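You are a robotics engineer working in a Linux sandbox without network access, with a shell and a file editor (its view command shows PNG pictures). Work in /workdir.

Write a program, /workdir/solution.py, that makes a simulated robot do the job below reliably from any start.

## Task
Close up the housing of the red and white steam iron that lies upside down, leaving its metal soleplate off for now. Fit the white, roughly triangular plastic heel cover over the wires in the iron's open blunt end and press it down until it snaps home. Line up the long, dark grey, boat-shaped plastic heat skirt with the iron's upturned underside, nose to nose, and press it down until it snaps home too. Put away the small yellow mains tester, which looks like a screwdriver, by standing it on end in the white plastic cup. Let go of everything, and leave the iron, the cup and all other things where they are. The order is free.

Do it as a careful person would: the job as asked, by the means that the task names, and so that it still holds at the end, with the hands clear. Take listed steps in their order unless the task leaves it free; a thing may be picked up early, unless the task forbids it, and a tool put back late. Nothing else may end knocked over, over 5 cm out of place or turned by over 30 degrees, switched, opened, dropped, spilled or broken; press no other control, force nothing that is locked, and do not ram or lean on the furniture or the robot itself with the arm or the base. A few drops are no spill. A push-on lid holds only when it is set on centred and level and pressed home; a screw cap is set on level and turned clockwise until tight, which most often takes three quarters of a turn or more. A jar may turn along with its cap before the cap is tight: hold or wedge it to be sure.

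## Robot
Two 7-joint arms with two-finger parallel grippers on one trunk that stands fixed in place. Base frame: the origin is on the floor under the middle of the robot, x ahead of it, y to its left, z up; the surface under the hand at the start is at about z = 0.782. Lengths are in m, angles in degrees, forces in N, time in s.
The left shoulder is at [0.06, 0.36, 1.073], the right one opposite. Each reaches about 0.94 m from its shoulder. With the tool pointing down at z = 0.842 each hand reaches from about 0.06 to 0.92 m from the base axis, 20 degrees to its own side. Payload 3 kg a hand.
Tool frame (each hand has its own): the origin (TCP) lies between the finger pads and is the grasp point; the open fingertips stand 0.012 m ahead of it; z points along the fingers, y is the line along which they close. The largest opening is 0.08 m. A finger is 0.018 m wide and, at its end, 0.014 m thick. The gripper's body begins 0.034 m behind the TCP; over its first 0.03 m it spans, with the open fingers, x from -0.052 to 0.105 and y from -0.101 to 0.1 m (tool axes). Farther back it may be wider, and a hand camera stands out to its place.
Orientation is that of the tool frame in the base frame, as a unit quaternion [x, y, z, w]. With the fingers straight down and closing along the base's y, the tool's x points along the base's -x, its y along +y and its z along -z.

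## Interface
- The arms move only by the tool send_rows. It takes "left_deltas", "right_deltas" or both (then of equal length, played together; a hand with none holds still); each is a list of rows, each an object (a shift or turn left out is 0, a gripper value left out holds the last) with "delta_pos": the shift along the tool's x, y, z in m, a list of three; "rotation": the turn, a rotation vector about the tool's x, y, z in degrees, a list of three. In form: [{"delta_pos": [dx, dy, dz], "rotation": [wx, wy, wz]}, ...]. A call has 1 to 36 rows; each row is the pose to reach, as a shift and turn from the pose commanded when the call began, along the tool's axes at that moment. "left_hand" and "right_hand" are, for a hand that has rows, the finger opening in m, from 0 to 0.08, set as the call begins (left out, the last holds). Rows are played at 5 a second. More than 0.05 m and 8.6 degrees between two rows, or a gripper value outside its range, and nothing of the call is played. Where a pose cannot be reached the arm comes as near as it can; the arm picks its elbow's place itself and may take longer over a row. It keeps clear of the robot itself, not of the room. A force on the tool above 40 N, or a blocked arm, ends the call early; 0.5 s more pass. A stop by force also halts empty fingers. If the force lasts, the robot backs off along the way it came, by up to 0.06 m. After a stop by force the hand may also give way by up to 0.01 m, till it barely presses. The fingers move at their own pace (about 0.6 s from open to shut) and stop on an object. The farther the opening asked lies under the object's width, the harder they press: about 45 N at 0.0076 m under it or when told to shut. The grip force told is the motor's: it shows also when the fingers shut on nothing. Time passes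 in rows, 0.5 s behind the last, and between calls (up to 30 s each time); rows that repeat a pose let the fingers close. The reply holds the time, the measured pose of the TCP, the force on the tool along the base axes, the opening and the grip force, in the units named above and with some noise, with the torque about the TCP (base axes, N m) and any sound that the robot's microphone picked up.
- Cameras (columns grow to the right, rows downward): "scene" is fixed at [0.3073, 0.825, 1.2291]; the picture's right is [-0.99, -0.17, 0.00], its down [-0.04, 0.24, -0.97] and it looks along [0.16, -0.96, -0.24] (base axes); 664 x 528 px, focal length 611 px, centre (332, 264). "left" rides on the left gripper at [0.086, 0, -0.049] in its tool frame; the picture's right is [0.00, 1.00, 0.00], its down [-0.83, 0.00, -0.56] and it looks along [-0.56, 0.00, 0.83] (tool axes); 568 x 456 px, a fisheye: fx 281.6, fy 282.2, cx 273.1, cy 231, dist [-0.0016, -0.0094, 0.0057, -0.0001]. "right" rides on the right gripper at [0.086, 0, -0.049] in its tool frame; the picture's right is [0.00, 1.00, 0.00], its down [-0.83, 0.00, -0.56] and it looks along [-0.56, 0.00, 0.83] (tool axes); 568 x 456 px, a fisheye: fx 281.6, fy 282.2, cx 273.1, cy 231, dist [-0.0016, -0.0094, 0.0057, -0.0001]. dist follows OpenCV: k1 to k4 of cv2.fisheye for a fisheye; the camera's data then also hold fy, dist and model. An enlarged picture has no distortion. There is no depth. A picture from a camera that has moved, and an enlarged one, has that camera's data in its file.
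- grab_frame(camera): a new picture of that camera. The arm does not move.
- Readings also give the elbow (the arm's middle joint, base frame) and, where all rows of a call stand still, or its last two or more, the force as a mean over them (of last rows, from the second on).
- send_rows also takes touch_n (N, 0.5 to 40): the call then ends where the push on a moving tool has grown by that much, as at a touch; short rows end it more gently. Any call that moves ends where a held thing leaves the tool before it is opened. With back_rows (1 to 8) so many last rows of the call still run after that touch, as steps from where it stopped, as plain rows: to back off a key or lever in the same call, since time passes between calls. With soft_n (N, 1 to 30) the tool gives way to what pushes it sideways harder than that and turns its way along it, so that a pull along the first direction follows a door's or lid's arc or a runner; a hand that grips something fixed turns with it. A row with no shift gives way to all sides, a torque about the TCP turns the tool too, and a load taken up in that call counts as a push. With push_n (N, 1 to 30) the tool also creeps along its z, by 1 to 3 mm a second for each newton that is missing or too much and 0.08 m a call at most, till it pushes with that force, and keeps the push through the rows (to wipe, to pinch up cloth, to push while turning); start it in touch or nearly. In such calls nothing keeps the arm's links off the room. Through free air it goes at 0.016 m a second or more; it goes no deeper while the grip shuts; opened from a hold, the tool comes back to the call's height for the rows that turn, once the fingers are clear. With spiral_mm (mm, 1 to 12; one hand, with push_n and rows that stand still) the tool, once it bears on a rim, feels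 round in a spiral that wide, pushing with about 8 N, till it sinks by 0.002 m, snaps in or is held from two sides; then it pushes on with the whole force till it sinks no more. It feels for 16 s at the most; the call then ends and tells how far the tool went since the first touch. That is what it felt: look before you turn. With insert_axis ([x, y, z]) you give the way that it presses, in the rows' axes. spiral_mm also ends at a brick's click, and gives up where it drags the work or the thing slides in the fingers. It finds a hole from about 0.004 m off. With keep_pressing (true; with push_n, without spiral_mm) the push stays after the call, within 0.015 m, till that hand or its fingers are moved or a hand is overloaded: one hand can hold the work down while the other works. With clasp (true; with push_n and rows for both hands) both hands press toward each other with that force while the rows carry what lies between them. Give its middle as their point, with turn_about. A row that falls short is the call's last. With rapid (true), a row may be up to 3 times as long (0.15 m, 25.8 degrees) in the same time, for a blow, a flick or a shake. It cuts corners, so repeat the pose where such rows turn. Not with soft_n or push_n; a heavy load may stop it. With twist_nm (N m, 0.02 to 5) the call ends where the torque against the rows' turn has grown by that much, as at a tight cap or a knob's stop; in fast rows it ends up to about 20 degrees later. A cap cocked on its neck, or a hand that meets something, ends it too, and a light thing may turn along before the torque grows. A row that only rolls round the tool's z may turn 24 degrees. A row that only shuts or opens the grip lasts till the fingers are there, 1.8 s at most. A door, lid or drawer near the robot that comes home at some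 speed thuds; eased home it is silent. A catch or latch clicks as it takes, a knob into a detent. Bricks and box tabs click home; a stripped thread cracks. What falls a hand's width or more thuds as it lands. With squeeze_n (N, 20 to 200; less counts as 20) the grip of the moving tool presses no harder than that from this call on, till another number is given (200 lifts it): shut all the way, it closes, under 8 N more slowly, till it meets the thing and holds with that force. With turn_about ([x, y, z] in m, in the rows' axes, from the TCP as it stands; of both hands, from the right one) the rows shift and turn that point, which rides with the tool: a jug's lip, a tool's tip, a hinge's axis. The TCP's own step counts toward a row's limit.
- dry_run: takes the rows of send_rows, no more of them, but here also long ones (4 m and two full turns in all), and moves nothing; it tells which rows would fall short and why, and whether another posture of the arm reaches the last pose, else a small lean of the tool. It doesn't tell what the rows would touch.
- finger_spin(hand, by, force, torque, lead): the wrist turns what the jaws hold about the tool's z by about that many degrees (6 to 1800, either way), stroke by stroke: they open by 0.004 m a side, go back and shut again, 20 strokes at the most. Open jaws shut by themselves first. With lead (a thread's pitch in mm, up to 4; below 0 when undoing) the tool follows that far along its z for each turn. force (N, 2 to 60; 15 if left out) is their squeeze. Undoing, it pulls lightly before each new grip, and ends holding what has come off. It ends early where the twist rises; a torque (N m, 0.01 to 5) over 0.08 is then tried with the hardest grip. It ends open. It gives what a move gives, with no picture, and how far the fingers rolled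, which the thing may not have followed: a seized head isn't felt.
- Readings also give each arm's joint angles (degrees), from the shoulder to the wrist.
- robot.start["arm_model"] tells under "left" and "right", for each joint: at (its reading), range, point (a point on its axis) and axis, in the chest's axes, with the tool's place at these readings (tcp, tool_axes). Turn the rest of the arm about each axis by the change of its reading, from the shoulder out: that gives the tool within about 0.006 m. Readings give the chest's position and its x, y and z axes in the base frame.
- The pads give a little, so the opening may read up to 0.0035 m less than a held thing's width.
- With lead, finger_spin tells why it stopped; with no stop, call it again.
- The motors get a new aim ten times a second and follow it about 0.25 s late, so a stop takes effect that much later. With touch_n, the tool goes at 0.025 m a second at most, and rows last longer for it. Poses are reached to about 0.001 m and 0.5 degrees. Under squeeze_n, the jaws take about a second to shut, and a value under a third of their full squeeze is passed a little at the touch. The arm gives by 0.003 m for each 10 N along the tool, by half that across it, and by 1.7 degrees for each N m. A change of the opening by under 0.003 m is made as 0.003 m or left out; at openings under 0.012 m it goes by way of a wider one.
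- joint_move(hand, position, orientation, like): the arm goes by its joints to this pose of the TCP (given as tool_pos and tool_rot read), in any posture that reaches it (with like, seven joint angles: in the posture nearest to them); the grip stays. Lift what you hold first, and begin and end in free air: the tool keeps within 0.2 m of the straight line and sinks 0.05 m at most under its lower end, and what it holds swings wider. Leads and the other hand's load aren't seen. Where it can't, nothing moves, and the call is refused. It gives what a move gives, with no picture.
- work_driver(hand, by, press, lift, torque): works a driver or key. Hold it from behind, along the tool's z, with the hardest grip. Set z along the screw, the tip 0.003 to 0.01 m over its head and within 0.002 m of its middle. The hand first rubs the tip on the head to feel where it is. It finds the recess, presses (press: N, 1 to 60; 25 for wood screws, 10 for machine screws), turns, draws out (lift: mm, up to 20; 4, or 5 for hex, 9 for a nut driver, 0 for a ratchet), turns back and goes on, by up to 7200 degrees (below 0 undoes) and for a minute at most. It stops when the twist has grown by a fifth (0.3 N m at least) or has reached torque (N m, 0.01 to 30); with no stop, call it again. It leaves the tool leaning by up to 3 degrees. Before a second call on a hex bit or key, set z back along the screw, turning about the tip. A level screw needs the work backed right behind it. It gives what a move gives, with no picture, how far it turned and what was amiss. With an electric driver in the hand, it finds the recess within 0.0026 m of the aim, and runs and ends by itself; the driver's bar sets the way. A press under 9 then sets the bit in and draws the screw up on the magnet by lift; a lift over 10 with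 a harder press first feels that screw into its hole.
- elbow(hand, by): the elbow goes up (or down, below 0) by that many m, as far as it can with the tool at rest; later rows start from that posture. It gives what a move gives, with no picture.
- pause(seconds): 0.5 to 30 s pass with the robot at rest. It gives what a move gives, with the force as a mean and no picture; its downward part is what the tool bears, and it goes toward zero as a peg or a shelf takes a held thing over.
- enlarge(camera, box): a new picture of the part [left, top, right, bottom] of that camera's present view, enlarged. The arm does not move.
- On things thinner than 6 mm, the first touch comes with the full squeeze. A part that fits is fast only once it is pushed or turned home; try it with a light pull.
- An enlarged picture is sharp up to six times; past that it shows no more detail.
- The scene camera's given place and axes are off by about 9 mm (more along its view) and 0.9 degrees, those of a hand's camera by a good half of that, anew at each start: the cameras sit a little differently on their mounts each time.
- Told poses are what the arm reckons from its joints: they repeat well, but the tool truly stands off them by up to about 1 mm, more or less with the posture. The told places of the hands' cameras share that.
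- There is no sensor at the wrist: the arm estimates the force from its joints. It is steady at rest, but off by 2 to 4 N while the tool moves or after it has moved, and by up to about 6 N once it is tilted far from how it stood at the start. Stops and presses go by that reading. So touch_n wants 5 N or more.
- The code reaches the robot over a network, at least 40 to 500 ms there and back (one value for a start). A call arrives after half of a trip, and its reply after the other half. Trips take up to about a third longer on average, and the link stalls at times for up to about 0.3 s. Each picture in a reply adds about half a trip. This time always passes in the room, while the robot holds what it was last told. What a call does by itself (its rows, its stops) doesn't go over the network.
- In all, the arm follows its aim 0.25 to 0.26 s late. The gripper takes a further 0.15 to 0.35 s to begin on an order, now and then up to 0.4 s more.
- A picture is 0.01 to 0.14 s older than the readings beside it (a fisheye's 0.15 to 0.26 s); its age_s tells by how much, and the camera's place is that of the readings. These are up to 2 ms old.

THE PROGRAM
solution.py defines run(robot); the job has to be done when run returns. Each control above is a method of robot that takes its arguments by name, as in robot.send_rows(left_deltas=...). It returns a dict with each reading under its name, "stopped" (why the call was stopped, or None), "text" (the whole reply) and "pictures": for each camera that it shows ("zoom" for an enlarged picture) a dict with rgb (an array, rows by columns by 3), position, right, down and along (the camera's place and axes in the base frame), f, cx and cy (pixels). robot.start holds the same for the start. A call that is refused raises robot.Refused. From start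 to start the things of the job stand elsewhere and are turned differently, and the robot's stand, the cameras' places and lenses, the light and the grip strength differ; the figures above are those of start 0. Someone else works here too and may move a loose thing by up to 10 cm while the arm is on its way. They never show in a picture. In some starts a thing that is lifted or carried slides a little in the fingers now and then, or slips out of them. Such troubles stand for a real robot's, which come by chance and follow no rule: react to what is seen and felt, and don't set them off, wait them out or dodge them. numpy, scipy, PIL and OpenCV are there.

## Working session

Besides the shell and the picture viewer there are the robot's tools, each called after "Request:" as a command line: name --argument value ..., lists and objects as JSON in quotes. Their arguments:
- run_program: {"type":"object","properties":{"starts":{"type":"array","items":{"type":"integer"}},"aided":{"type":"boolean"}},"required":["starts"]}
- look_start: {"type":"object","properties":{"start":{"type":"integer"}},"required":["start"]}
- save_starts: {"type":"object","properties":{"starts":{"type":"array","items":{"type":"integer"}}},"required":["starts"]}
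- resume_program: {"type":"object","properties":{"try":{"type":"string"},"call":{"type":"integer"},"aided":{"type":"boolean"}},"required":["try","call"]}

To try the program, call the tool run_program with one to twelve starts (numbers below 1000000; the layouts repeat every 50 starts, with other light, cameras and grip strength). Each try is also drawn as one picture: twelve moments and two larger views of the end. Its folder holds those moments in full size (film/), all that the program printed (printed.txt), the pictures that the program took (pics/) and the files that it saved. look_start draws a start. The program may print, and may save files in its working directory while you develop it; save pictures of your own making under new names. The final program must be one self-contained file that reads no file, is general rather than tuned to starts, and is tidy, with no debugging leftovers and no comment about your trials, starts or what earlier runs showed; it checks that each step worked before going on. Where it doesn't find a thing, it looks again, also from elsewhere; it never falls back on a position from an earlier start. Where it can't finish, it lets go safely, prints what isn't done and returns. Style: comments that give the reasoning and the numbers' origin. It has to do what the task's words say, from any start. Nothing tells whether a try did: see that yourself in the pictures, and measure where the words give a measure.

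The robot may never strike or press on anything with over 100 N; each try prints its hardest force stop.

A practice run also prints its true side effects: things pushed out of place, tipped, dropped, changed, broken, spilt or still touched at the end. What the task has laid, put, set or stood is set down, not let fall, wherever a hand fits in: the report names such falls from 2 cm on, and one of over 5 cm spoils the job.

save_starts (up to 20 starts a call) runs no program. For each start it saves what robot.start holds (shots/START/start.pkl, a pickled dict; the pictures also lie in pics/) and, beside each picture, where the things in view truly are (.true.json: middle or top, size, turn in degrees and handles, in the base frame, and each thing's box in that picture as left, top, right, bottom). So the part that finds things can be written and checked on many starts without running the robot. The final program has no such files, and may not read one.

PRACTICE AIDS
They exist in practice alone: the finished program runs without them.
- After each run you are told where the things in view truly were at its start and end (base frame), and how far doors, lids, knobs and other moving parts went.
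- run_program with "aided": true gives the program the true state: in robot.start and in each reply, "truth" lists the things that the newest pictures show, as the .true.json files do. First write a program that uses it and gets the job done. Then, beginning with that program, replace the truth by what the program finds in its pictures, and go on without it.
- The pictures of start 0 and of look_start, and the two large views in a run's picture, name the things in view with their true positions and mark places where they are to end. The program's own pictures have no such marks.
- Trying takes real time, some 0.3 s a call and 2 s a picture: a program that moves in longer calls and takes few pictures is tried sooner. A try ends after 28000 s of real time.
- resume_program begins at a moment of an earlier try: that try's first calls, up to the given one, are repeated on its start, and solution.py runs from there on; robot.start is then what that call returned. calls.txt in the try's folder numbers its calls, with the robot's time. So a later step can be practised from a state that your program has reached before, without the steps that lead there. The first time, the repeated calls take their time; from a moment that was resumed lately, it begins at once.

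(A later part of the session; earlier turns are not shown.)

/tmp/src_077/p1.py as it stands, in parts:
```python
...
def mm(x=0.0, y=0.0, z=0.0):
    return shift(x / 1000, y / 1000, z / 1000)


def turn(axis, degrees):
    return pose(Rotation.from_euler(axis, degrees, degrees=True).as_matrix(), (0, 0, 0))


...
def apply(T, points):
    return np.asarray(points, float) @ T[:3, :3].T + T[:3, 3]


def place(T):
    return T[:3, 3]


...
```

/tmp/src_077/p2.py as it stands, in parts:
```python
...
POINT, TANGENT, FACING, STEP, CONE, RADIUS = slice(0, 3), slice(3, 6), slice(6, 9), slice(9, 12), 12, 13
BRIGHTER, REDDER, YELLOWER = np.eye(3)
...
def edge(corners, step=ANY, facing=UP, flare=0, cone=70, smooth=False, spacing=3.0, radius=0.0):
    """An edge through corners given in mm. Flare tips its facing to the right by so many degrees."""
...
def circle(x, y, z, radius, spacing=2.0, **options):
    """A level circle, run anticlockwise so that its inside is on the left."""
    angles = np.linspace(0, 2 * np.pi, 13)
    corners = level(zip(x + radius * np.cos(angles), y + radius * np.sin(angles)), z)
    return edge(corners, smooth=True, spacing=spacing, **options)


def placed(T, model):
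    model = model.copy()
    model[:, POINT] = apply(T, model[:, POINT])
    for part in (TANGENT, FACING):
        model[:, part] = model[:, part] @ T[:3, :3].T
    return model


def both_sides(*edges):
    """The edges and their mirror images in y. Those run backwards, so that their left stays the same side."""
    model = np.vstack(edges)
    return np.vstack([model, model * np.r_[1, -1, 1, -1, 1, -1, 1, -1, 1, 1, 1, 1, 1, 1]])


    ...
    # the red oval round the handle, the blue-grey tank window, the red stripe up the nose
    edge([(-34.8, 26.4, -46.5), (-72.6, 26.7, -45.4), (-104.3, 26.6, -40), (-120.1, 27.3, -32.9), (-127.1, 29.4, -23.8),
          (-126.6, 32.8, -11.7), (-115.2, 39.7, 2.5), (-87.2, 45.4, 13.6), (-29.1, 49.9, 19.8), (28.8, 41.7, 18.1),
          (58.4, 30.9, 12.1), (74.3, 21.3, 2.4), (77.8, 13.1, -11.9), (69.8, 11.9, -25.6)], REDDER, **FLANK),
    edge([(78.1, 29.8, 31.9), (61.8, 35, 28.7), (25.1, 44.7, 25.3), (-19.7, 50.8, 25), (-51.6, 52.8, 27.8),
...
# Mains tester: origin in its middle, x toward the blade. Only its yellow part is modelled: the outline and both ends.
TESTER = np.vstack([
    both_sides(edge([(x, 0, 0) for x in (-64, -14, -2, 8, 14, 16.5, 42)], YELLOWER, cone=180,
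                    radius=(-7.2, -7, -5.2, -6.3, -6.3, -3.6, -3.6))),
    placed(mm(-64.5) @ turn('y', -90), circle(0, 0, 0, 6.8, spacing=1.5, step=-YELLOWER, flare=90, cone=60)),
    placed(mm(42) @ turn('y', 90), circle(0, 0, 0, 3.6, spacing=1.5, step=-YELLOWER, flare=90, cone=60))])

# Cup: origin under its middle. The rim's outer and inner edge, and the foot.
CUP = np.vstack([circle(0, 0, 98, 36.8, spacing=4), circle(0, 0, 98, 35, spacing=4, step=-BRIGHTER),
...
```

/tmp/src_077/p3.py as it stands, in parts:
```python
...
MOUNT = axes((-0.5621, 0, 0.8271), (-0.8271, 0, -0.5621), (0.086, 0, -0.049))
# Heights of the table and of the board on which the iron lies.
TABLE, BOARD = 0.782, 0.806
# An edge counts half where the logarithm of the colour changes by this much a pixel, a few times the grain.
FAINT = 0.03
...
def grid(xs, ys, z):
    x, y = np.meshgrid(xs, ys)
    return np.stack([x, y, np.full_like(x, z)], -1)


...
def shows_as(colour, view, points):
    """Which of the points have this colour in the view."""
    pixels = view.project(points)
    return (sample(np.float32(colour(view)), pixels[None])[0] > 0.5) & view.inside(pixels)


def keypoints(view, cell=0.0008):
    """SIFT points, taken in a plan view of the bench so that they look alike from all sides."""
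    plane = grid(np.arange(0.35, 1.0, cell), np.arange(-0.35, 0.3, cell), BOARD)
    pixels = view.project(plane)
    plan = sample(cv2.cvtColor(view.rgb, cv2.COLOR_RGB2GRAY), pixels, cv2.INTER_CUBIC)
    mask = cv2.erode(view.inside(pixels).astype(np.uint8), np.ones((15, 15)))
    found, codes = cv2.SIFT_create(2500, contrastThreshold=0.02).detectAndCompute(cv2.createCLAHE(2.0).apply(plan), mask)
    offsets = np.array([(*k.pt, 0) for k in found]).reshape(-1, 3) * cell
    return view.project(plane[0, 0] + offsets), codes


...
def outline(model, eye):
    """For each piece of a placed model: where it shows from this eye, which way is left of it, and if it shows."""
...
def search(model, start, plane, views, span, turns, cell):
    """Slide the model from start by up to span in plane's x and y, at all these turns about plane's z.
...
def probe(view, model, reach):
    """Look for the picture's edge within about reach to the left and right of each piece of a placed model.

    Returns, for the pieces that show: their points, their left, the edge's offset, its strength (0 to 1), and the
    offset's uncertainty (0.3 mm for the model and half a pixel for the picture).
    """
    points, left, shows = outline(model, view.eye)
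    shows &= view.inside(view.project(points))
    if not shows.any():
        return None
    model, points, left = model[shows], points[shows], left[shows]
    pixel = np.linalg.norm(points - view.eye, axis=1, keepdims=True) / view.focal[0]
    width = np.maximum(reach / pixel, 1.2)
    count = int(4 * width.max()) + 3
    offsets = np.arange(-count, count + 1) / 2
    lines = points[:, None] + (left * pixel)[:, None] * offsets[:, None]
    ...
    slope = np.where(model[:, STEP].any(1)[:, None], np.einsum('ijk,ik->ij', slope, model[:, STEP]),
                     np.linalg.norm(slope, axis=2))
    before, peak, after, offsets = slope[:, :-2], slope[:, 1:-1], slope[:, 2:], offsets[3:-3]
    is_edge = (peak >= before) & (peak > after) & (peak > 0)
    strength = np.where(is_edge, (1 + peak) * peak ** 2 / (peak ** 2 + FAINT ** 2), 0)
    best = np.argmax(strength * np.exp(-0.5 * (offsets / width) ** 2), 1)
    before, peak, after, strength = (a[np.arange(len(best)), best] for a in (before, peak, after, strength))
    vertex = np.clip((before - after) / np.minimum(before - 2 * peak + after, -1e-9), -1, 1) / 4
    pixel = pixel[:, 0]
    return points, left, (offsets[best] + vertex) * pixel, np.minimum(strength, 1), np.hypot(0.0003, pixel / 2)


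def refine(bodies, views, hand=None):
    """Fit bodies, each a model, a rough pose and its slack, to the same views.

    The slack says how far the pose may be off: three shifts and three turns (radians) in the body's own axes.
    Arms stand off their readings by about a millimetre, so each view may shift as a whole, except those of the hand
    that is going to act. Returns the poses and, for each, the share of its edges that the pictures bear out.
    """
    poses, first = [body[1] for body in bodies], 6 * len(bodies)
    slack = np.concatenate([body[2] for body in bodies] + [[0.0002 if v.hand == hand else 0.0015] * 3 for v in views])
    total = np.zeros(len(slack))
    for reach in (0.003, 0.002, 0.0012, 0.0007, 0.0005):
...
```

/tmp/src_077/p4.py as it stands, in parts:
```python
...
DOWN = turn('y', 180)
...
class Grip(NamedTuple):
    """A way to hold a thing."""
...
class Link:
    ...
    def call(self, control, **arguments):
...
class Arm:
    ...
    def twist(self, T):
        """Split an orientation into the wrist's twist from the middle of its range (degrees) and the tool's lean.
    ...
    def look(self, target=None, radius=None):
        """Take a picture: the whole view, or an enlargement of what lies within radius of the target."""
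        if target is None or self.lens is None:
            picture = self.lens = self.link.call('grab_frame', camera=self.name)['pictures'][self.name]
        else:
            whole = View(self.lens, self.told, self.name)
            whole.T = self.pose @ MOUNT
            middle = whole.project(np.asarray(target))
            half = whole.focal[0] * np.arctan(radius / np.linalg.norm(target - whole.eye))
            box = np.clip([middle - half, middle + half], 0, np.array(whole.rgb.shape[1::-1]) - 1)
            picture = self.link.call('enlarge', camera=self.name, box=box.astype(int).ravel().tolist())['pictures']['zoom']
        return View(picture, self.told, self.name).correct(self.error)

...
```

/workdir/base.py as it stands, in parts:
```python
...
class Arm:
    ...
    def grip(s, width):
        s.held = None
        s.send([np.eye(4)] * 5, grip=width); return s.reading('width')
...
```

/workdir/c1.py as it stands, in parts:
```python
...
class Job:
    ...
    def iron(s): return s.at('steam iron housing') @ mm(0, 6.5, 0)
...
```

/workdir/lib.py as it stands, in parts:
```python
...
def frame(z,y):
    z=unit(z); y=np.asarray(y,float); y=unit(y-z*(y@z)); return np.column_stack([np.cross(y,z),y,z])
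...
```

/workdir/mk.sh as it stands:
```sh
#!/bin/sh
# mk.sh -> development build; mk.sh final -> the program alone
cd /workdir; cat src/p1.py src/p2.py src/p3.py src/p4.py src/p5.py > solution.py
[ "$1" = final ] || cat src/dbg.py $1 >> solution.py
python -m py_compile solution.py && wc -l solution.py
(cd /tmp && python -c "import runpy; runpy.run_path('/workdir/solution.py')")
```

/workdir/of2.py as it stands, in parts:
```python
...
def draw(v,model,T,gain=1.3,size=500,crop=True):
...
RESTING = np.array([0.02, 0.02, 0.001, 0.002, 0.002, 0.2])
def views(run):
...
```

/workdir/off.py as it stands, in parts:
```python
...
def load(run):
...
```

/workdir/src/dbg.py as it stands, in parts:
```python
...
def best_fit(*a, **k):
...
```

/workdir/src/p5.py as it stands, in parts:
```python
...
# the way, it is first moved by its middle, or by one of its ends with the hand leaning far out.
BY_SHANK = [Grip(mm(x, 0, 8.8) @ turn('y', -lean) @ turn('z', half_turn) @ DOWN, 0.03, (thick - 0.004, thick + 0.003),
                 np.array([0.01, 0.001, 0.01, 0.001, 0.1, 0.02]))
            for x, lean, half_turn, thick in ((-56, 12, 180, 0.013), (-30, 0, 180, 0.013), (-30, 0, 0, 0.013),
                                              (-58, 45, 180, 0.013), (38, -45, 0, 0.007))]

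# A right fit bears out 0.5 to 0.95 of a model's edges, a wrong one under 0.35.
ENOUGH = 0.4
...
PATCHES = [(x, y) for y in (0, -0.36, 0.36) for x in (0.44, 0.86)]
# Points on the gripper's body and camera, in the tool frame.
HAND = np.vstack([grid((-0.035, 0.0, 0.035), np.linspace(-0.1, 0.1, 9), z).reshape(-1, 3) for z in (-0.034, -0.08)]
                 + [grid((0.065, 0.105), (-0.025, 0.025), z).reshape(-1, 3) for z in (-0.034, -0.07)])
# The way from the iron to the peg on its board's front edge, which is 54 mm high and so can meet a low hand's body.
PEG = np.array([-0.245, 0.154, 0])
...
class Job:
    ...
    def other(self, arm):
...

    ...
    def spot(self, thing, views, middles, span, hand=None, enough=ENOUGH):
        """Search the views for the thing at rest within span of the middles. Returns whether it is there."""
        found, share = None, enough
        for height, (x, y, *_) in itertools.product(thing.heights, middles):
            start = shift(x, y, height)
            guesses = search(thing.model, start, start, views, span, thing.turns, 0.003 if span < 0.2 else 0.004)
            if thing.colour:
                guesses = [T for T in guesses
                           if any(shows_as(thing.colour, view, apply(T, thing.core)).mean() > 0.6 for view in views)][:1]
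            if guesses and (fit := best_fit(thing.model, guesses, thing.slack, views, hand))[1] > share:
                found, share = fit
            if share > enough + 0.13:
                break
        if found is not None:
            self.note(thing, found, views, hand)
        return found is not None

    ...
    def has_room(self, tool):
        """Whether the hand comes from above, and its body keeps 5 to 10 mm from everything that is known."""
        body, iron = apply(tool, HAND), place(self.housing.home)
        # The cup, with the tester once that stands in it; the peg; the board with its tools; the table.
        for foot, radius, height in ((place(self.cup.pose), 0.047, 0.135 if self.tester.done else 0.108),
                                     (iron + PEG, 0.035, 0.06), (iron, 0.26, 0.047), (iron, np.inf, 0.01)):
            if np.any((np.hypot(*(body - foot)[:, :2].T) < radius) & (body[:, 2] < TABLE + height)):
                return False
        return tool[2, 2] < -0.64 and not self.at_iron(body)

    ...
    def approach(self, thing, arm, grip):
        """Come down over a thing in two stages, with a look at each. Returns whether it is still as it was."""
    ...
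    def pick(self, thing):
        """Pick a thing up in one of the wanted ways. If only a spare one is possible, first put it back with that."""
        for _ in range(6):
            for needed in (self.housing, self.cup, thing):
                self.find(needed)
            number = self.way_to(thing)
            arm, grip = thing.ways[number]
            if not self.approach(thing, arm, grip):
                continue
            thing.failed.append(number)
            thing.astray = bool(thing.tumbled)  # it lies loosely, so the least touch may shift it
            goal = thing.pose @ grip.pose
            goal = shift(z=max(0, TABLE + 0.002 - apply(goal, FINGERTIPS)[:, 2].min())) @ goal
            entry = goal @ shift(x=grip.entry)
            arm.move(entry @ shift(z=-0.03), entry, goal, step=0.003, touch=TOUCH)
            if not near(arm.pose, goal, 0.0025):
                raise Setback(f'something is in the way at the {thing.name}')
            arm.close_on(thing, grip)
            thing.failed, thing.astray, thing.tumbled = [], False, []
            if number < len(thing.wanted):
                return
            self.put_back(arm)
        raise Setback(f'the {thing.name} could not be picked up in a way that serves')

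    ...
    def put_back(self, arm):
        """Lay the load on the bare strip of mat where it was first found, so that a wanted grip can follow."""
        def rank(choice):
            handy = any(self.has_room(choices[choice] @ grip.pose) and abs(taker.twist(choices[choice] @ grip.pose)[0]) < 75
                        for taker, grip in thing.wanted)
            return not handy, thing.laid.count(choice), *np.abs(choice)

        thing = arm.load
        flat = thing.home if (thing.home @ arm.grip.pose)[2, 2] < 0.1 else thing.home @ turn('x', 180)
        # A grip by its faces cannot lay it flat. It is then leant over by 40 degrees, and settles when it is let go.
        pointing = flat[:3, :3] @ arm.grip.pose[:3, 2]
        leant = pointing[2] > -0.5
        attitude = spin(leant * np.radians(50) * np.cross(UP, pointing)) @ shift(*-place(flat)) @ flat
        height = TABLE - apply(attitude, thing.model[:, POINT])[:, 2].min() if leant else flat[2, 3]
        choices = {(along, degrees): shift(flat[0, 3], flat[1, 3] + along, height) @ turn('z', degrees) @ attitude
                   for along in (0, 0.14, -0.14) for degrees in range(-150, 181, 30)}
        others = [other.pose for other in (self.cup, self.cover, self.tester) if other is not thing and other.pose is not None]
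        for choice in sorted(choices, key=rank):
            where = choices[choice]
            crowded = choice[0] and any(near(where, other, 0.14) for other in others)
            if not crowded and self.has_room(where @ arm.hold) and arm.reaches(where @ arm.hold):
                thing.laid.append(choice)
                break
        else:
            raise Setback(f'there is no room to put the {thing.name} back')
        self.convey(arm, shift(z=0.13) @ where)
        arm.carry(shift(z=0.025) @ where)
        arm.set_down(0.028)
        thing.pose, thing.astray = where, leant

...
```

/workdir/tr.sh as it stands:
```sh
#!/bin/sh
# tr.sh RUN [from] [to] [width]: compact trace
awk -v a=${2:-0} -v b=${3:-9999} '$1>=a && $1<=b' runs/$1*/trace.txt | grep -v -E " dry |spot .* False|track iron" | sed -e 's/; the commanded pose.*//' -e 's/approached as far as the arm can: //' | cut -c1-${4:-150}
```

```bash
cd /workdir; ./tr.sh 083_start102 0 999 190; echo; ./tr.sh 083_start103 0 999 220; grep dry runs/083_start103/trace.txt | cut -c1-200
```

```text
 26  43.8 calibrate [-0.38 -0.09 -6.01 -6.17  3.08 -0.04 -0.37  0.21  0.41] [-0.08 -2.26  4.48 -0.79 -3.2  -9.54  0.    0.    0.  ] 0.000652623823967042
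 26  43.8 spot iron True [894.6 -12.8 866.7  65.9   1. ] [0.24, 0.68]
 26  43.8 spot cup True [320.   32.1 783.   -0.2   1. ] [0.42, 0.26, 0.24, 0.22, 0.18, 0.21]
 26  43.8 spot mains tester True [487.9 -78.7 788.4 179.9   1. ] [0.44]
 28  66.8 way_to right [33] -0.71
 30  73.4 track mains tester [487.1 -79.4 788.3 179.9   1. ] [0.64, 0.62]
 32  75.3 track mains tester [ 486.6  -79.7  788.2 -179.9    1. ] [0.81]
 34  83.0 close_on right mains tester 0.0119 [33]
 44 107.3 spot mains tester True [330.8 -75.1 812.5 100.5   1. ] [0.7, 0.44, 0.48]
 45 107.3 way_to right [30] -0.98
 47 112.8 spot mains tester True [335.9 -72.4 788.5 100.4   1. ] [0.14, 0.25, 0.48, 0.31]
 47 112.8 track mains tester [335.9 -72.4 788.5 100.4   1. ] []
 49 115.3 spot mains tester True [335.9 -67.3 788.5 100.6   1. ] [0.43, 0.43, 0.41, 0.28]
 49 115.3 track mains tester [335.9 -67.3 788.5 100.6   1. ] []
 51 122.3 close_on right mains tester 0.0115 [30]
 55 131.0 touch stopped in row 7 (right hand): [0.5436, -0.0786, 0.7999] [0.3, -0.4, -0.2] 8
 60 139.5 way_to right [34] -0.71
 62 144.7 track mains tester [ 490.2  -78.3  788.4 -178.3    1. ] [0.32, 0.57, 0.56]
 64 146.5 track mains tester [ 489.4  -78.4  788.5 -178.9    1. ] [0.7]
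 67 156.1 SETBACK the right hand missed the mains tester
 70 163.1 way_to left [34] -0.71
 72 169.1 track mains tester [ 490.2  -77.8  788.4 -179.3    1. ] [0.61, 0.6, 0.6]
 74 171.0 track mains tester [ 489.5  -77.9  788.4 -179.     1. ] [0.71]
 77 180.5 SETBACK the left hand missed the mains tester
 81 188.6 way_to right [34] -0.71
 83 194.1 track mains tester [ 490.1  -76.6  788.5 -179.4    1. ] [0.65, 0.53, 0.64]
 85 195.9 track mains tester [ 489.2  -77.1  788.6 -179.1    1. ] [0.78]
 88 205.7 SETBACK the right hand missed the mains tester
 92 214.0 way_to left [34] -0.71
 94 219.2 track mains tester [ 489.9  -75.7  788.4 -179.7    1. ] [0.68, 0.53, 0.58]
 96 221.0 track mains tester [ 490.   -75.7  788.2 -179.2    1. ] [0.7, 0.7]
 99 231.0 SETBACK the left hand missed the mains tester

 26  41.9 calibrate [-2.58  2.58 -2.29 -1.35  4.15 -0.74  0.06  0.09 -0.56] [-5.34 -0.58  7.56 -4.26  6.43 -1.17  0.    0.    0.  ] 0.000429957331195478
 26  41.9 spot iron True [895.2 -63.6 866.1  65.9   1. ] [0.16, 0.79]
 26  41.9 spot cup True [ 346.5 -102.8  781.5    0.2    1. ] [0.42, 0.27, 0.17, 0.27, 0.13, 0.24]
 26  41.9 spot mains tester True [ 488.  -128.   787.4  179.3    1. ] [0.51]
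 27  41.9 way_to right [33] -0.71
 29  70.5 track mains tester [ 486.7 -128.7  787.4 -179.9    1. ] [0.74]
 31  72.2 spot mains tester True [ 535.2 -181.9  812.5  179.7    1. ] [0.02, 0.03, 0.36, 0.48]
 31  72.2 track mains tester [ 535.2 -181.9  812.5  179.7    1. ] []
 31  72.2 SETBACK no hand can get at the mains tester
 35  81.8 spot mains tester True [ 538.8 -207.   788.5 -179.7    1. ] [0.62]
 36  81.8 way_to right [34] -0.71
 38  89.9 track mains tester [ 537.  -206.   788.5 -178.     1. ] [0.57, 0.62]
 39  91.4 ! ['right hand out of reach, row 2 (row 2: joint 6 at its end (1 is at the shoulder); short by 0.033 m and 1.0 degrees)']
 39  91.4 SETBACK the right arm fell short of its goal
 42  97.8 way_to right [34] -0.71
 44 103.0 track mains tester [ 537.2 -205.9  788.4 -177.7    1. ] [0.64, 0.63]
 45 104.0 ! ['right hand out of reach, row 1 (row 1: joint 6 at its end (1 is at the shoulder); short by 0.005 m and 0.0 degrees)']
 45 104.0 SETBACK the right arm fell short of its goal
 49 111.6 way_to right [34] -0.71
 51 116.8 track mains tester [ 537.3 -205.9  788.4 -177.9    1. ] [0.71]
 52 117.8 ! ['right hand out of reach, row 1 (row 1: joint 6 at its end (1 is at the shoulder); short by 0.005 m and 0.0 degrees)']
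 52 117.8 SETBACK the right arm fell short of its goal
 55 124.2 way_to right [34] -0.71
 57 129.5 track mains tester [ 537.  -205.8  788.4 -178.1    1. ] [0.69, 0.7]
 58 130.4 ! ['right hand out of reach, row 1 (row 1: joint 6 at its end (1 is at the shoulder); short by 0.006 m and 0.0 degrees)']
 58 130.4 SETBACK the right arm fell short of its goal
```

View /workdir/runs/083_start102/film.png

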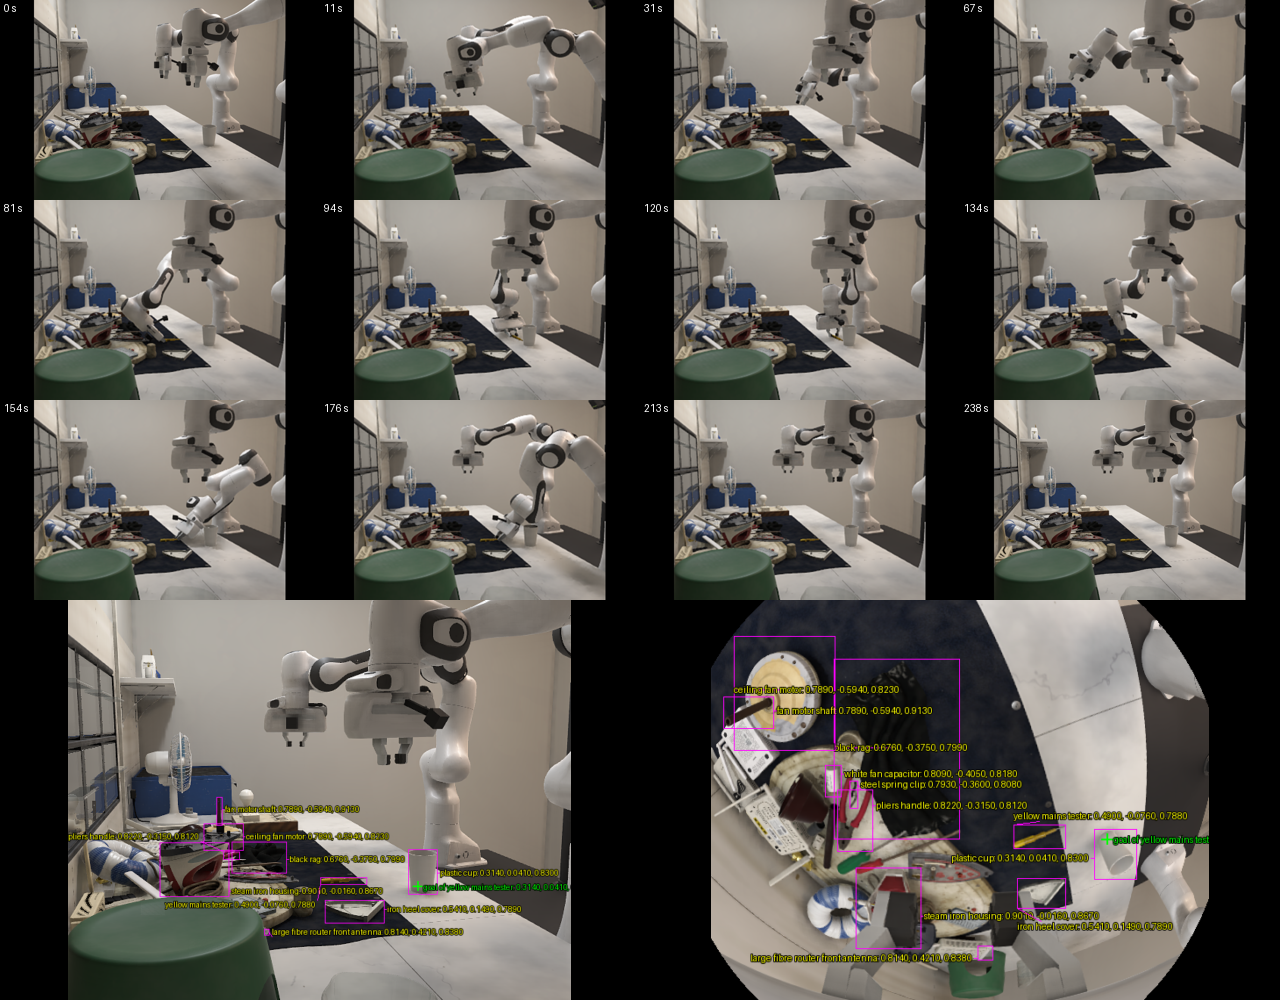

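```bash
cd /workdir; awk '$1>=64 && $1<=77' runs/083_start102/joints.txt | cut -c1-170; ls runs/083_start102/pics | head -60 | tr '\n' ' '; cat /tmp/t5.py | head -30; cat of2.py | head -40
```

```text
65 right [-67 -65 114 151 -25 -31 -80] [451.7 -79.8 799.2] [-1.0, 1.4, -0.2] 0.0297 ['succeeds', '<lambda>', 'pick', 'move', 'send']
66 right [-67 -65 114 151 -25 -31 -80] [451.7 -79.8 799.2] [-1.1, 1.3, -0.2] 0.0021 ['<lambda>', 'pick', 'g', 'close_on', 'set_fingers']
67 right [-67 -65 114 151 -25 -31 -80] [451.7 -79.8 799.2] [-1.1, 1.3, -0.2] 0.0301 ['<lambda>', 'pick', 'g', 'close_on', 'set_fingers']
68 right [-62 -62 110 155 -27 -29 -81] [430.6 -81.  820. ] [1.5, 0.0, 1.1] 0.0301 ['succeeds', '<lambda>', 'clear', 'nudge', 'send']
69 right [ -8 -12   1 120   0  72 -71] [ 548.7 -419.  1150.8] [0.0, 0.1, -0.5] 0.0301 ['clear', 'park', 'fly', 'move', 'send']
71 left [ -2  24  59 128 -91  53 -58] [451.4 -79.3 937.1] [-0.8, -0.8, -1.0] 0.0304 ['bring_tester', 'pick', 'approach', 'move', 'send']
73 left [   6   38   50  125 -105   57  -48] [452.7 -78.6 837.6] [1.3, -0.1, -1.8] 0.0304 ['bring_tester', 'pick', 'approach', 'move', 'send']
75 left [  10   43   46  123 -109   59  -45] [451.4 -78.2 797.8] [0.8, 0.1, -0.9] 0.0304 ['stand_tester', 'bring_tester', 'pick', 'move', 'send']
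76 left [  10   43   46  123 -109   59  -45] [451.4 -78.3 797.9] [1.0, -0.1, -0.6] 0.0021 ['bring_tester', 'pick', 'g', 'close_on', 'set_fingers']
77 left [  10   43   46  123 -109   59  -45] [451.5 -78.3 798. ] [0.8, 0.1, -0.9] 0.0301 ['bring_tester', 'pick', 'g', 'close_on', 'set_fingers']
000_left.json 000_left.png 000_right.json 000_right.png 000_scene.json 000_scene.png 004_left.json 004_left.png 006_left.json 006_left.png 009_left.json 009_left.png 011_left.json 011_left.png 014_left.json 014_left.png 016_left.json 016_left.png 020_right.json 020_right.png 023_right.json 023_right.png 025_right.json 025_right.png 028_right.json 028_right.png 030_right.json 030_right.png 032_right.json 032_right.png 038_right.json 038_right.png 040_right.json 040_right.png 056_zoom.json 056_zoom.png 060_right.json 060_right.png 062_right.json 062_right.png 079_right.json 079_right.png 081_right.json 081_right.png 091_left.json 091_left.png 093_left.json 093_left.png 104_right.json 104_right.png 106_right.json 106_right.png 117_left.json 117_left.png 119_left.json 119_left.png import pickle,glob,sys,numpy as np
for f in ('p1','p2','p3','p4','p5'): exec(open('src/%s.py'%f).read())
np.set_printoptions(suppress=True,precision=3,linewidth=200)
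st=pickle.load(open(glob.glob('runs/%s*/state.pkl'%sys.argv[1])[0],'rb')); s=st[max(st)]
j=Job.__new__(Job)
for n,d in s['things'].items():
    t=Thing(n,None,None); t.__dict__.update(d); setattr(j,n,t)
C=j.cover.pose; print(inverse(j.housing.pose)@C)
for name,L in (('wall',BY_WALL),('end',BY_END),('edge',BY_EDGE),('bar',[BY_BAR])):
  for i,g in enumerate(L):
    T=C@g.pose
    if j.has_room(T): print(name,i,place(g.pose)*1000,T[2,2].round(2),j.at_iron(apply(T,FINGERTIPS)),place(T))
for _f in ('p1','p2','p3'): exec(open('src/%s.py'%_f).read())
import os,glob,time,pickle
_s=open('off.py').read().split('\n',2)[2]
_s=_s.replace("c,r,s=calibrate(S,matches(S))","c,r=calibrate(S)").replace("np.median(abs(r)).round(3),len(r)","r")
exec(_s[:_s.index('def draw')]); exec(_s[_s.index('def err'):])
def draw(v,model,T,gain=1.3,size=500,crop=True):
    h=probe(v,placed(T,model),0.0007); im=np.clip(255*(v.rgb/255.)**(1/gain),0,255).astype(np.uint8)
    if h is None: return cv2.resize(im,(size,size))
    uv=v.project(h[0]); lo=np.maximum(uv.min(0)-25,0).astype(int); hi=np.minimum(uv.max(0)+25,im.shape[1::-1]).astype(int)
    if not crop: lo=np.zeros(2,int); hi=np.array(im.shape[1::-1])
    k=size/max(hi-lo); im=cv2.resize(im[lo[1]:hi[1],lo[0]:hi[0]],None,fx=k,fy=k,interpolation=cv2.INTER_CUBIC)
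    ok=h[3]*np.exp(-0.5*(h[2]/h[4])**2)
    for p,o in zip((uv-lo+0.5)*k-0.5,ok): cv2.circle(im,tuple((p*4).round().astype(int).tolist()),5,(0,255,0) if o>0.4 else (255,0,255),-1,cv2.LINE_AA,2)
    return im
RESTING = np.array([0.02, 0.02, 0.001, 0.002, 0.002, 0.2])
def views(run):
    out=[]
    for d in pickle.load(open(glob.glob('runs/%s*/views.pkl'%run)[0],'rb')):
        v=View.__new__(View); v.__dict__.update(d); out.append(v)
    return out
```

```bash
cd /workdir; cat > /tmp/t11.py <<'EOF'
exec(open('of2.py').read())
V=views('083_start102'); ims=[]
for v in V:
    if v.n in (44,47,49):
        T=mm(335.9,-69,788.5)@turn('z',100.5)
        T,s=best_fit(TESTER,[T]+search(TESTER,T,T,[v],0.02,range(-6,7,2),0.003),RESTING,[v],'right'); print(v.n,place(T),s)
        im=np.zeros((500,500,3),np.uint8); d=draw(v,TESTER,T); im[:d.shape[0],:d.shape[1]]=d; ims.append(im)
        ims.append(cv2.resize(v.rgb,(500,500)))
cv2.imwrite('/tmp/o.png',np.vstack([np.hstack(ims[::2]),np.hstack(ims[1::2])])[...,::-1])
EOF
python /tmp/t11.py
```

```text
44 [ 0.34 -0.07  0.79] 0.45024582012288966
47 [ 0.34 -0.07  0.79] 0.44285382552709185
49 [ 0.34 -0.07  0.79] 0.40627073625258137
```

View /tmp/o.png

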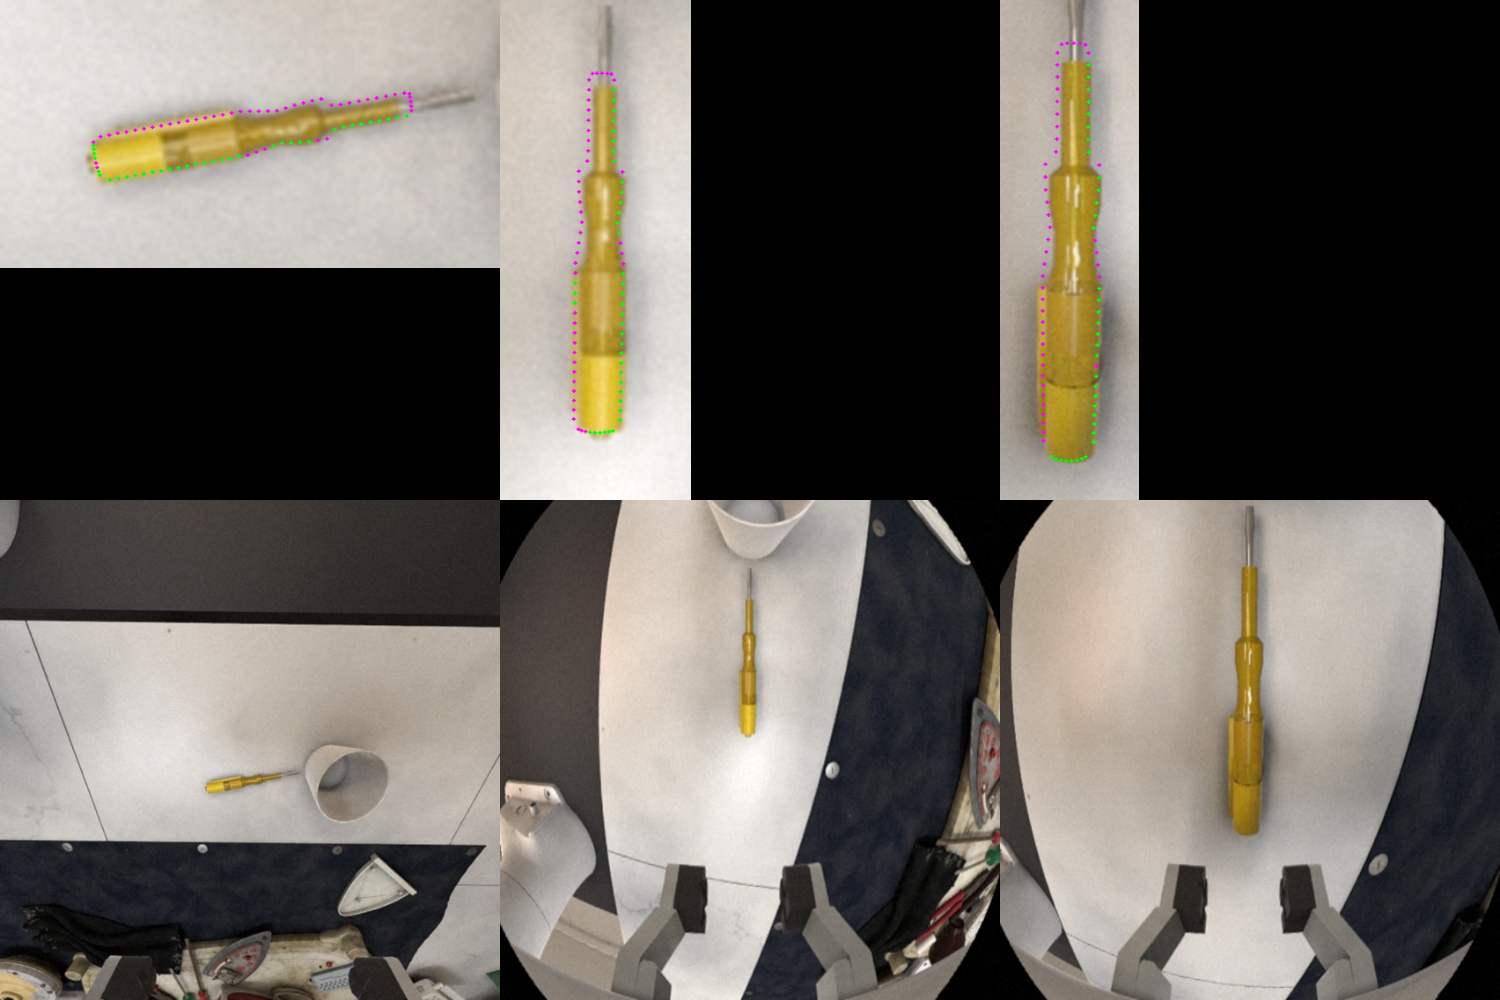

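```bash
cd /workdir; cat > /tmp/t12.py <<'EOF'
exec(open('of2.py').read())
import pickle
def model(d,e):
    return np.vstack([
    both_sides(edge([(x, 0, 0) for x in (-64, -14, -2, 8, 14, 16.5, 42-e)], YELLOWER, cone=180,
                    radius=np.array((-7.2, -7, -5.2, -6.3, -6.3, -3.6, -3.6))+d)),
    placed(mm(-64.5+e) @ turn('y', -90), circle(0, 0, 0, 6.8-d, spacing=1.5, step=-YELLOWER, flare=90, cone=60)),
    placed(mm(42-e) @ turn('y', 90), circle(0, 0, 0, 3.6-d, spacing=1.5, step=-YELLOWER, flare=90, cone=60))])
cases=[]
V=views('083_start102')
for v in V:
    if v.n in (44,47,49): cases.append(('white',[v],mm(335.9,-69,788.5)@turn('z',100.5),RESTING))
for r in sorted(glob.glob('runs/078*')):
    r=r[5:]; V=views(r); st=pickle.load(open('runs/%s/state.pkl'%r,'rb'))
    H=st[max(st)]['things']['tester']['home']
    cases.append(('survey',V[:12],H,RESTING))
    A=[v for v in V if v.tag=='approach' and v.hand=='right']
    for v in A[:2]:
        T=st[v.n+1]['things']['tester']['pose']; cases.append(('mat',[v],T,RESTING))
    B=[v for v in V if v.tag in('stand_tester','bring_tester')]
    if len(B)>=2:
        B=B[-2:]; cases.append(('hand',B,st[B[1].n+1]['things']['tester']['pose'],np.array([0.01, 0.001, 0.01, 0.001, 0.1, 0.02])))
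for d in (0,0.3,0.5,0.7):
    M=model(d,d); out={}
    for k,vs,T,sl in cases:
        out.setdefault(k,[]).append(round(float(best_fit(M,[T],sl,vs,'right')[1]),2))
    print(d)
    for k,x in out.items(): print('  ',k,x)
EOF
python /tmp/t12.py
```

```text
0
   white [0.45, 0.44, 0.41]
   survey [0.42, 0.49, 0.43, 0.52, 0.47, 0.47, 0.41, 0.44]
   mat [0.61, 0.75, 0.68, 0.76, 0.61, 0.64, 0.62, 0.73, 0.63, 0.74, 0.54, 0.57, 0.72, 0.66, 0.58, 0.74]
   hand [0.41, 0.47, 0.45, 0.44, 0.46, 0.51, 0.44, 0.41]
0.3
   white [0.54, 0.45, 0.46]
   survey [0.4, 0.47, 0.38, 0.5, 0.45, 0.44, 0.4, 0.43]
   mat [0.53, 0.63, 0.61, 0.69, 0.65, 0.72, 0.56, 0.73, 0.57, 0.69, 0.57, 0.58, 0.8, 0.74, 0.48, 0.61]
   hand [0.5, 0.67, 0.57, 0.65, 0.61, 0.53, 0.55, 0.53]
0.5
   white [0.69, 0.53, 0.63]
   survey [0.4, 0.45, 0.35, 0.49, 0.41, 0.43, 0.4, 0.43]
   mat [0.52, 0.68, 0.55, 0.62, 0.63, 0.72, 0.5, 0.64, 0.52, 0.61, 0.58, 0.65, 0.75, 0.68, 0.5, 0.7]
   hand [0.6, 0.78, 0.66, 0.75, 0.7, 0.6, 0.63, 0.64]
0.7
   white [0.79, 0.69, 0.7]
   survey [0.4, 0.45, 0.34, 0.48, 0.39, 0.41, 0.39, 0.43]
   mat [0.51, 0.75, 0.48, 0.71, 0.6, 0.73, 0.47, 0.74, 0.49, 0.72, 0.51, 0.65, 0.69, 0.74, 0.49, 0.76]
   hand [0.65, 0.79, 0.69, 0.76, 0.72, 0.66, 0.64, 0.67]
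```

```bash
cd /workdir; python - <<'EOF'
s=open('src/p3.py').read()
old=s[s.index("    Returns, for the pieces that show: their points"):s.index('    points, left, shows = outline(model, view.eye)\n    shows &=')]
new='''    Returns, for the pieces that show: their points, their left, the edge's offset, its strength (0 to 1), and the
    offset's uncertainty (0.3 mm for the model and half a pixel for the picture; a whole one where a body curves away).
    """
'''
s=s.replace(old,new)
old=s[s.index("    pixel = pixel[:, 0]\n"):s.index("\n\ndef refine")]
new='''    noise = np.hypot(0.0003, pixel[:, 0] * np.where(model[:, RADIUS], 1, 0.5))
    return points, left, (offsets[best] + vertex) * pixel[:, 0], np.minimum(strength, 1), noise
'''
s=s.replace(old,new)
open('src/p3.py','w').write(s)
EOF
sed -i 's/for d in (0,0.3,0.5,0.7):/for d in (0.5,0.6,0.7):/' /tmp/t12.py; python /tmp/t12.py
```

```text
0.5
   white [0.83, 0.71, 0.72]
   survey [0.48, 0.58, 0.53, 0.59, 0.53, 0.56, 0.49, 0.52]
   mat [0.64, 0.76, 0.65, 0.8, 0.72, 0.77, 0.66, 0.72, 0.61, 0.67, 0.67, 0.75, 0.84, 0.77, 0.62, 0.78]
   hand [0.67, 0.84, 0.74, 0.81, 0.77, 0.71, 0.69, 0.69]
0.6
   white [0.85, 0.77, 0.73]
   survey [0.48, 0.57, 0.51, 0.58, 0.53, 0.55, 0.49, 0.52]
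   mat [0.62, 0.79, 0.59, 0.82, 0.72, 0.78, 0.69, 0.81, 0.68, 0.79, 0.64, 0.72, 0.83, 0.77, 0.62, 0.82]
   hand [0.71, 0.85, 0.75, 0.81, 0.79, 0.73, 0.7, 0.73]
0.7
   white [0.87, 0.8, 0.77]
   survey [0.48, 0.56, 0.5, 0.58, 0.53, 0.54, 0.49, 0.51]
   mat [0.64, 0.8, 0.55, 0.83, 0.7, 0.79, 0.68, 0.81, 0.68, 0.78, 0.63, 0.72, 0.81, 0.8, 0.62, 0.82]
   hand [0.74, 0.83, 0.76, 0.81, 0.78, 0.73, 0.73, 0.75]
```

```bash
cd /workdir; python - <<'EOF'
s=open('src/p2.py').read()
old=s[s.index("TESTER = np.vstack(["):s.index("# Cup: origin")]
new='''TESTER = np.vstack([
    both_sides(edge([(x, 0, 0) for x in (-64, -14, -2, 8, 14, 16.5, 41.4)], YELLOWER, cone=180,
                    radius=(-6.6, -6.4, -4.6, -5.7, -5.7, -3, -3))),
    placed(mm(-64) @ turn('y', -90), circle(0, 0, 0, 6.2, spacing=1.5, step=-YELLOWER, flare=90, cone=60)),
    placed(mm(41.4) @ turn('y', 90), circle(0, 0, 0, 3, spacing=1.5, step=-YELLOWER, flare=90, cone=60))])

'''
s=s.replace(old,new)
s=s.replace('''    edge([(-34.8, 26.4, -46.5), (-72.6, 26.7, -45.4), (-104.3, 26.6, -40), (-120.1, 27.3, -32.9), (-127.1, 29.4, -23.8),
          (-126.6, 32.8, -11.7), (-115.2, 39.7, 2.5), (-87.2, 45.4, 13.6), (-29.1, 49.9, 19.8), (28.8, 41.7, 18.1),
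''','''    edge([(-34.8, 26.4, -46.5), (-72.6, 26.7, -45.4), (-104.3, 26.6, -40), (-120.1, 27.3, -32.9), (-127.1, 29.4, -23.8),
          (-126.6, 32.8, -11.7), (-115.2, 39.7, 2.5), (-87.2, 45.4, 13.6), (-29.1, 49.9, 19.8), (28.8, 41.7, 18.1),
''')
open('src/p2.py','w').write(s)

s=open('src/p3.py').read()
s=s.replace('''# Heights of the table and of the board on which the iron lies.
TABLE, BOARD = 0.782, 0.806
''','''# Heights of the table and of the board on which the iron lies, and how far that board reaches out from the iron.
TABLE, BOARD, BOARD_RADIUS = 0.782, 0.806, 0.26
''')
s=s.replace('''    found, codes = cv2.SIFT_create(2500, contrastThreshold=0.02).detectAndCompute(cv2.createCLAHE(2.0).apply(plan), mask)
''','''    sift = cv2.SIFT_create(2500, contrastThreshold=0.02)
    found, codes = sift.detectAndCompute(cv2.createCLAHE(2.0).apply(plan), mask)
''')
open('src/p3.py','w').write(s)

s=open('src/p4.py').read()
s=s.replace('''            picture = self.link.call('enlarge', camera=self.name, box=box.astype(int).ravel().tolist())['pictures']['zoom']
''','''            reply = self.link.call('enlarge', camera=self.name, box=box.astype(int).ravel().tolist())
            picture = reply['pictures']['zoom']
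''')
open('src/p4.py','w').write(s)

s=open('src/p5.py').read()
old=s[s.index("BY_SHANK = [Grip("):s.index("# A right fit bears out")]
new='''BY_SHANK = [Grip(mm(x, 0, 8.8) @ turn('y', -lean) @ turn('z', half_turn) @ DOWN, 0.03,
                 (0.009, 0.016) if x < 0 else (0.001, 0.007), np.array([0.01, 0.001, 0.01, 0.001, 0.1, 0.02]))
            for x, lean, half_turn in ((-56, 12, 180), (-30, 0, 180), (-30, 0, 0), (-58, 45, 180), (38, -45, 0))]

'''
s=s.replace(old,new)
old=s[s.index("# Points on the gripper's body and camera"):s.index("# The way from the iron to the peg")]
new='''# Points on the gripper's body, its camera and the wrist (which may stand out to any side), in the tool frame.
HAND = np.vstack([grid((-0.035, 0.0, 0.035), np.linspace(-0.1, 0.1, 9), z).reshape(-1, 3) for z in (-0.034, -0.08)]
                 + [grid((0.065, 0.105), (-0.025, 0.025), z).reshape(-1, 3) for z in (-0.034, -0.07)]
                 + [circle(0, 0, z, radius, spacing=35)[:, POINT] for z, radius in ((-140, 55), (-190, 80), (-220, 125))])
'''
s=s.replace(old,new)
s=s.replace("(iron, 0.26, 0.047)","(iron, BOARD_RADIUS, 0.047)")
old=s[s.index("            if thing.colour:\n                guesses"):s.index("            if guesses and (fit :=")]
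new='''            if height >= BOARD and thing is not self.housing:
                guesses = [T for T in guesses if np.hypot(*(place(T) - place(self.housing.home))[:2]) < BOARD_RADIUS]
            if thing.colour:
                guesses = [T for T in guesses
                           if any(shows_as(thing.colour, v, apply(T, thing.core)).mean() > 0.6 for v in views)][:1]
'''
s=s.replace(old,new)
s=s.replace('''            if not self.approach(thing, arm, grip):
                continue
            thing.failed.append(number)
''','''            thing.failed.append(number)  # until it has worked
            if not self.approach(thing, arm, grip):
                thing.failed.pop()
                continue
''')
old=s[s.index("            handy = any(self.has_room(choices[choice]"):s.index("            return not handy")]
new='''            tools = [(taker, choices[choice] @ grip.pose) for taker, grip in thing.wanted]
            handy = any(self.has_room(tool) and abs(taker.twist(tool)[0]) < 75 for taker, tool in tools)
'''
s=s.replace(old,new)
s=s.replace('''        others = [other.pose for other in (self.cup, self.cover, self.tester) if other is not thing and other.pose is not None]
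''','''        others = [other.pose for other in {self.cup, self.cover, self.tester} - {thing} if other.pose is not None]
''')
open('src/p5.py','w').write(s)
EOF
awk 'length>120{print FILENAME": "FNR": "length}' src/p?.py; python /tmp/t9.py
```

```text
src/p5.py: 63: 122
moved 584 [0.00342466 0.34760274 0.6489726 ]
fell 434 [0.0483871  0.59677419 0.35483871]
cover moved 576 [0.00173611 0.38715278 0.61111111]
cover fell 496 [0.00201613 0.50403226 0.49395161]
cover fell down 490 [0.03265306 0.53469388 0.43265306]
```

```bash
cd /workdir; python - <<'EOF'
s=open('src/p5.py').read()
old=s[s.index("# Points on the gripper's body, its camera"):s.index("# The way from the iron to the peg")]
new='''# Points in the tool frame: on the gripper's body (also as it backs out), its camera, and the wrist at any roll.
HAND = np.vstack([grid((-0.035, 0.0, 0.035), np.linspace(-0.1, 0.1, 9), z).reshape(-1, 3) for z in (-0.034, -0.08, -0.12)]
                 + [grid((0.065, 0.105), (-0.025, 0.025), z).reshape(-1, 3) for z in (-0.034, -0.07)]
                 + [circle(0, 0, z, radius, spacing=35)[:, POINT] for z, radius in ((-180, 70), (-220, 125))])
'''
new=new.replace("grid((-0.035, 0.0, 0.035), np.linspace(-0.1, 0.1, 9), z).reshape(-1, 3) for z in (-0.034, -0.08, -0.12)]","grid((-0.035, 0, 0.035), np.linspace(-0.1, 0.1, 9), z).reshape(-1, 3) for z in (-0.034, -0.08, -0.12)]")
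s=s.replace(old,new)
open('src/p5.py','w').write(s)
EOF
awk 'length>120{print FILENAME": "FNR": "length}' src/p?.py; python /tmp/t9.py; ./mk.sh src/x7.py
```

```text
moved 584 [0.00342466 0.34760274 0.6489726 ]
fell 434 [0.0483871  0.59677419 0.35483871]
cover moved 576 [0.00173611 0.38715278 0.61111111]
cover fell 496 [0.00201613 0.50403226 0.49395161]
cover fell down 490 [0.03265306 0.53469388 0.43265306]
1502 solution.py
```

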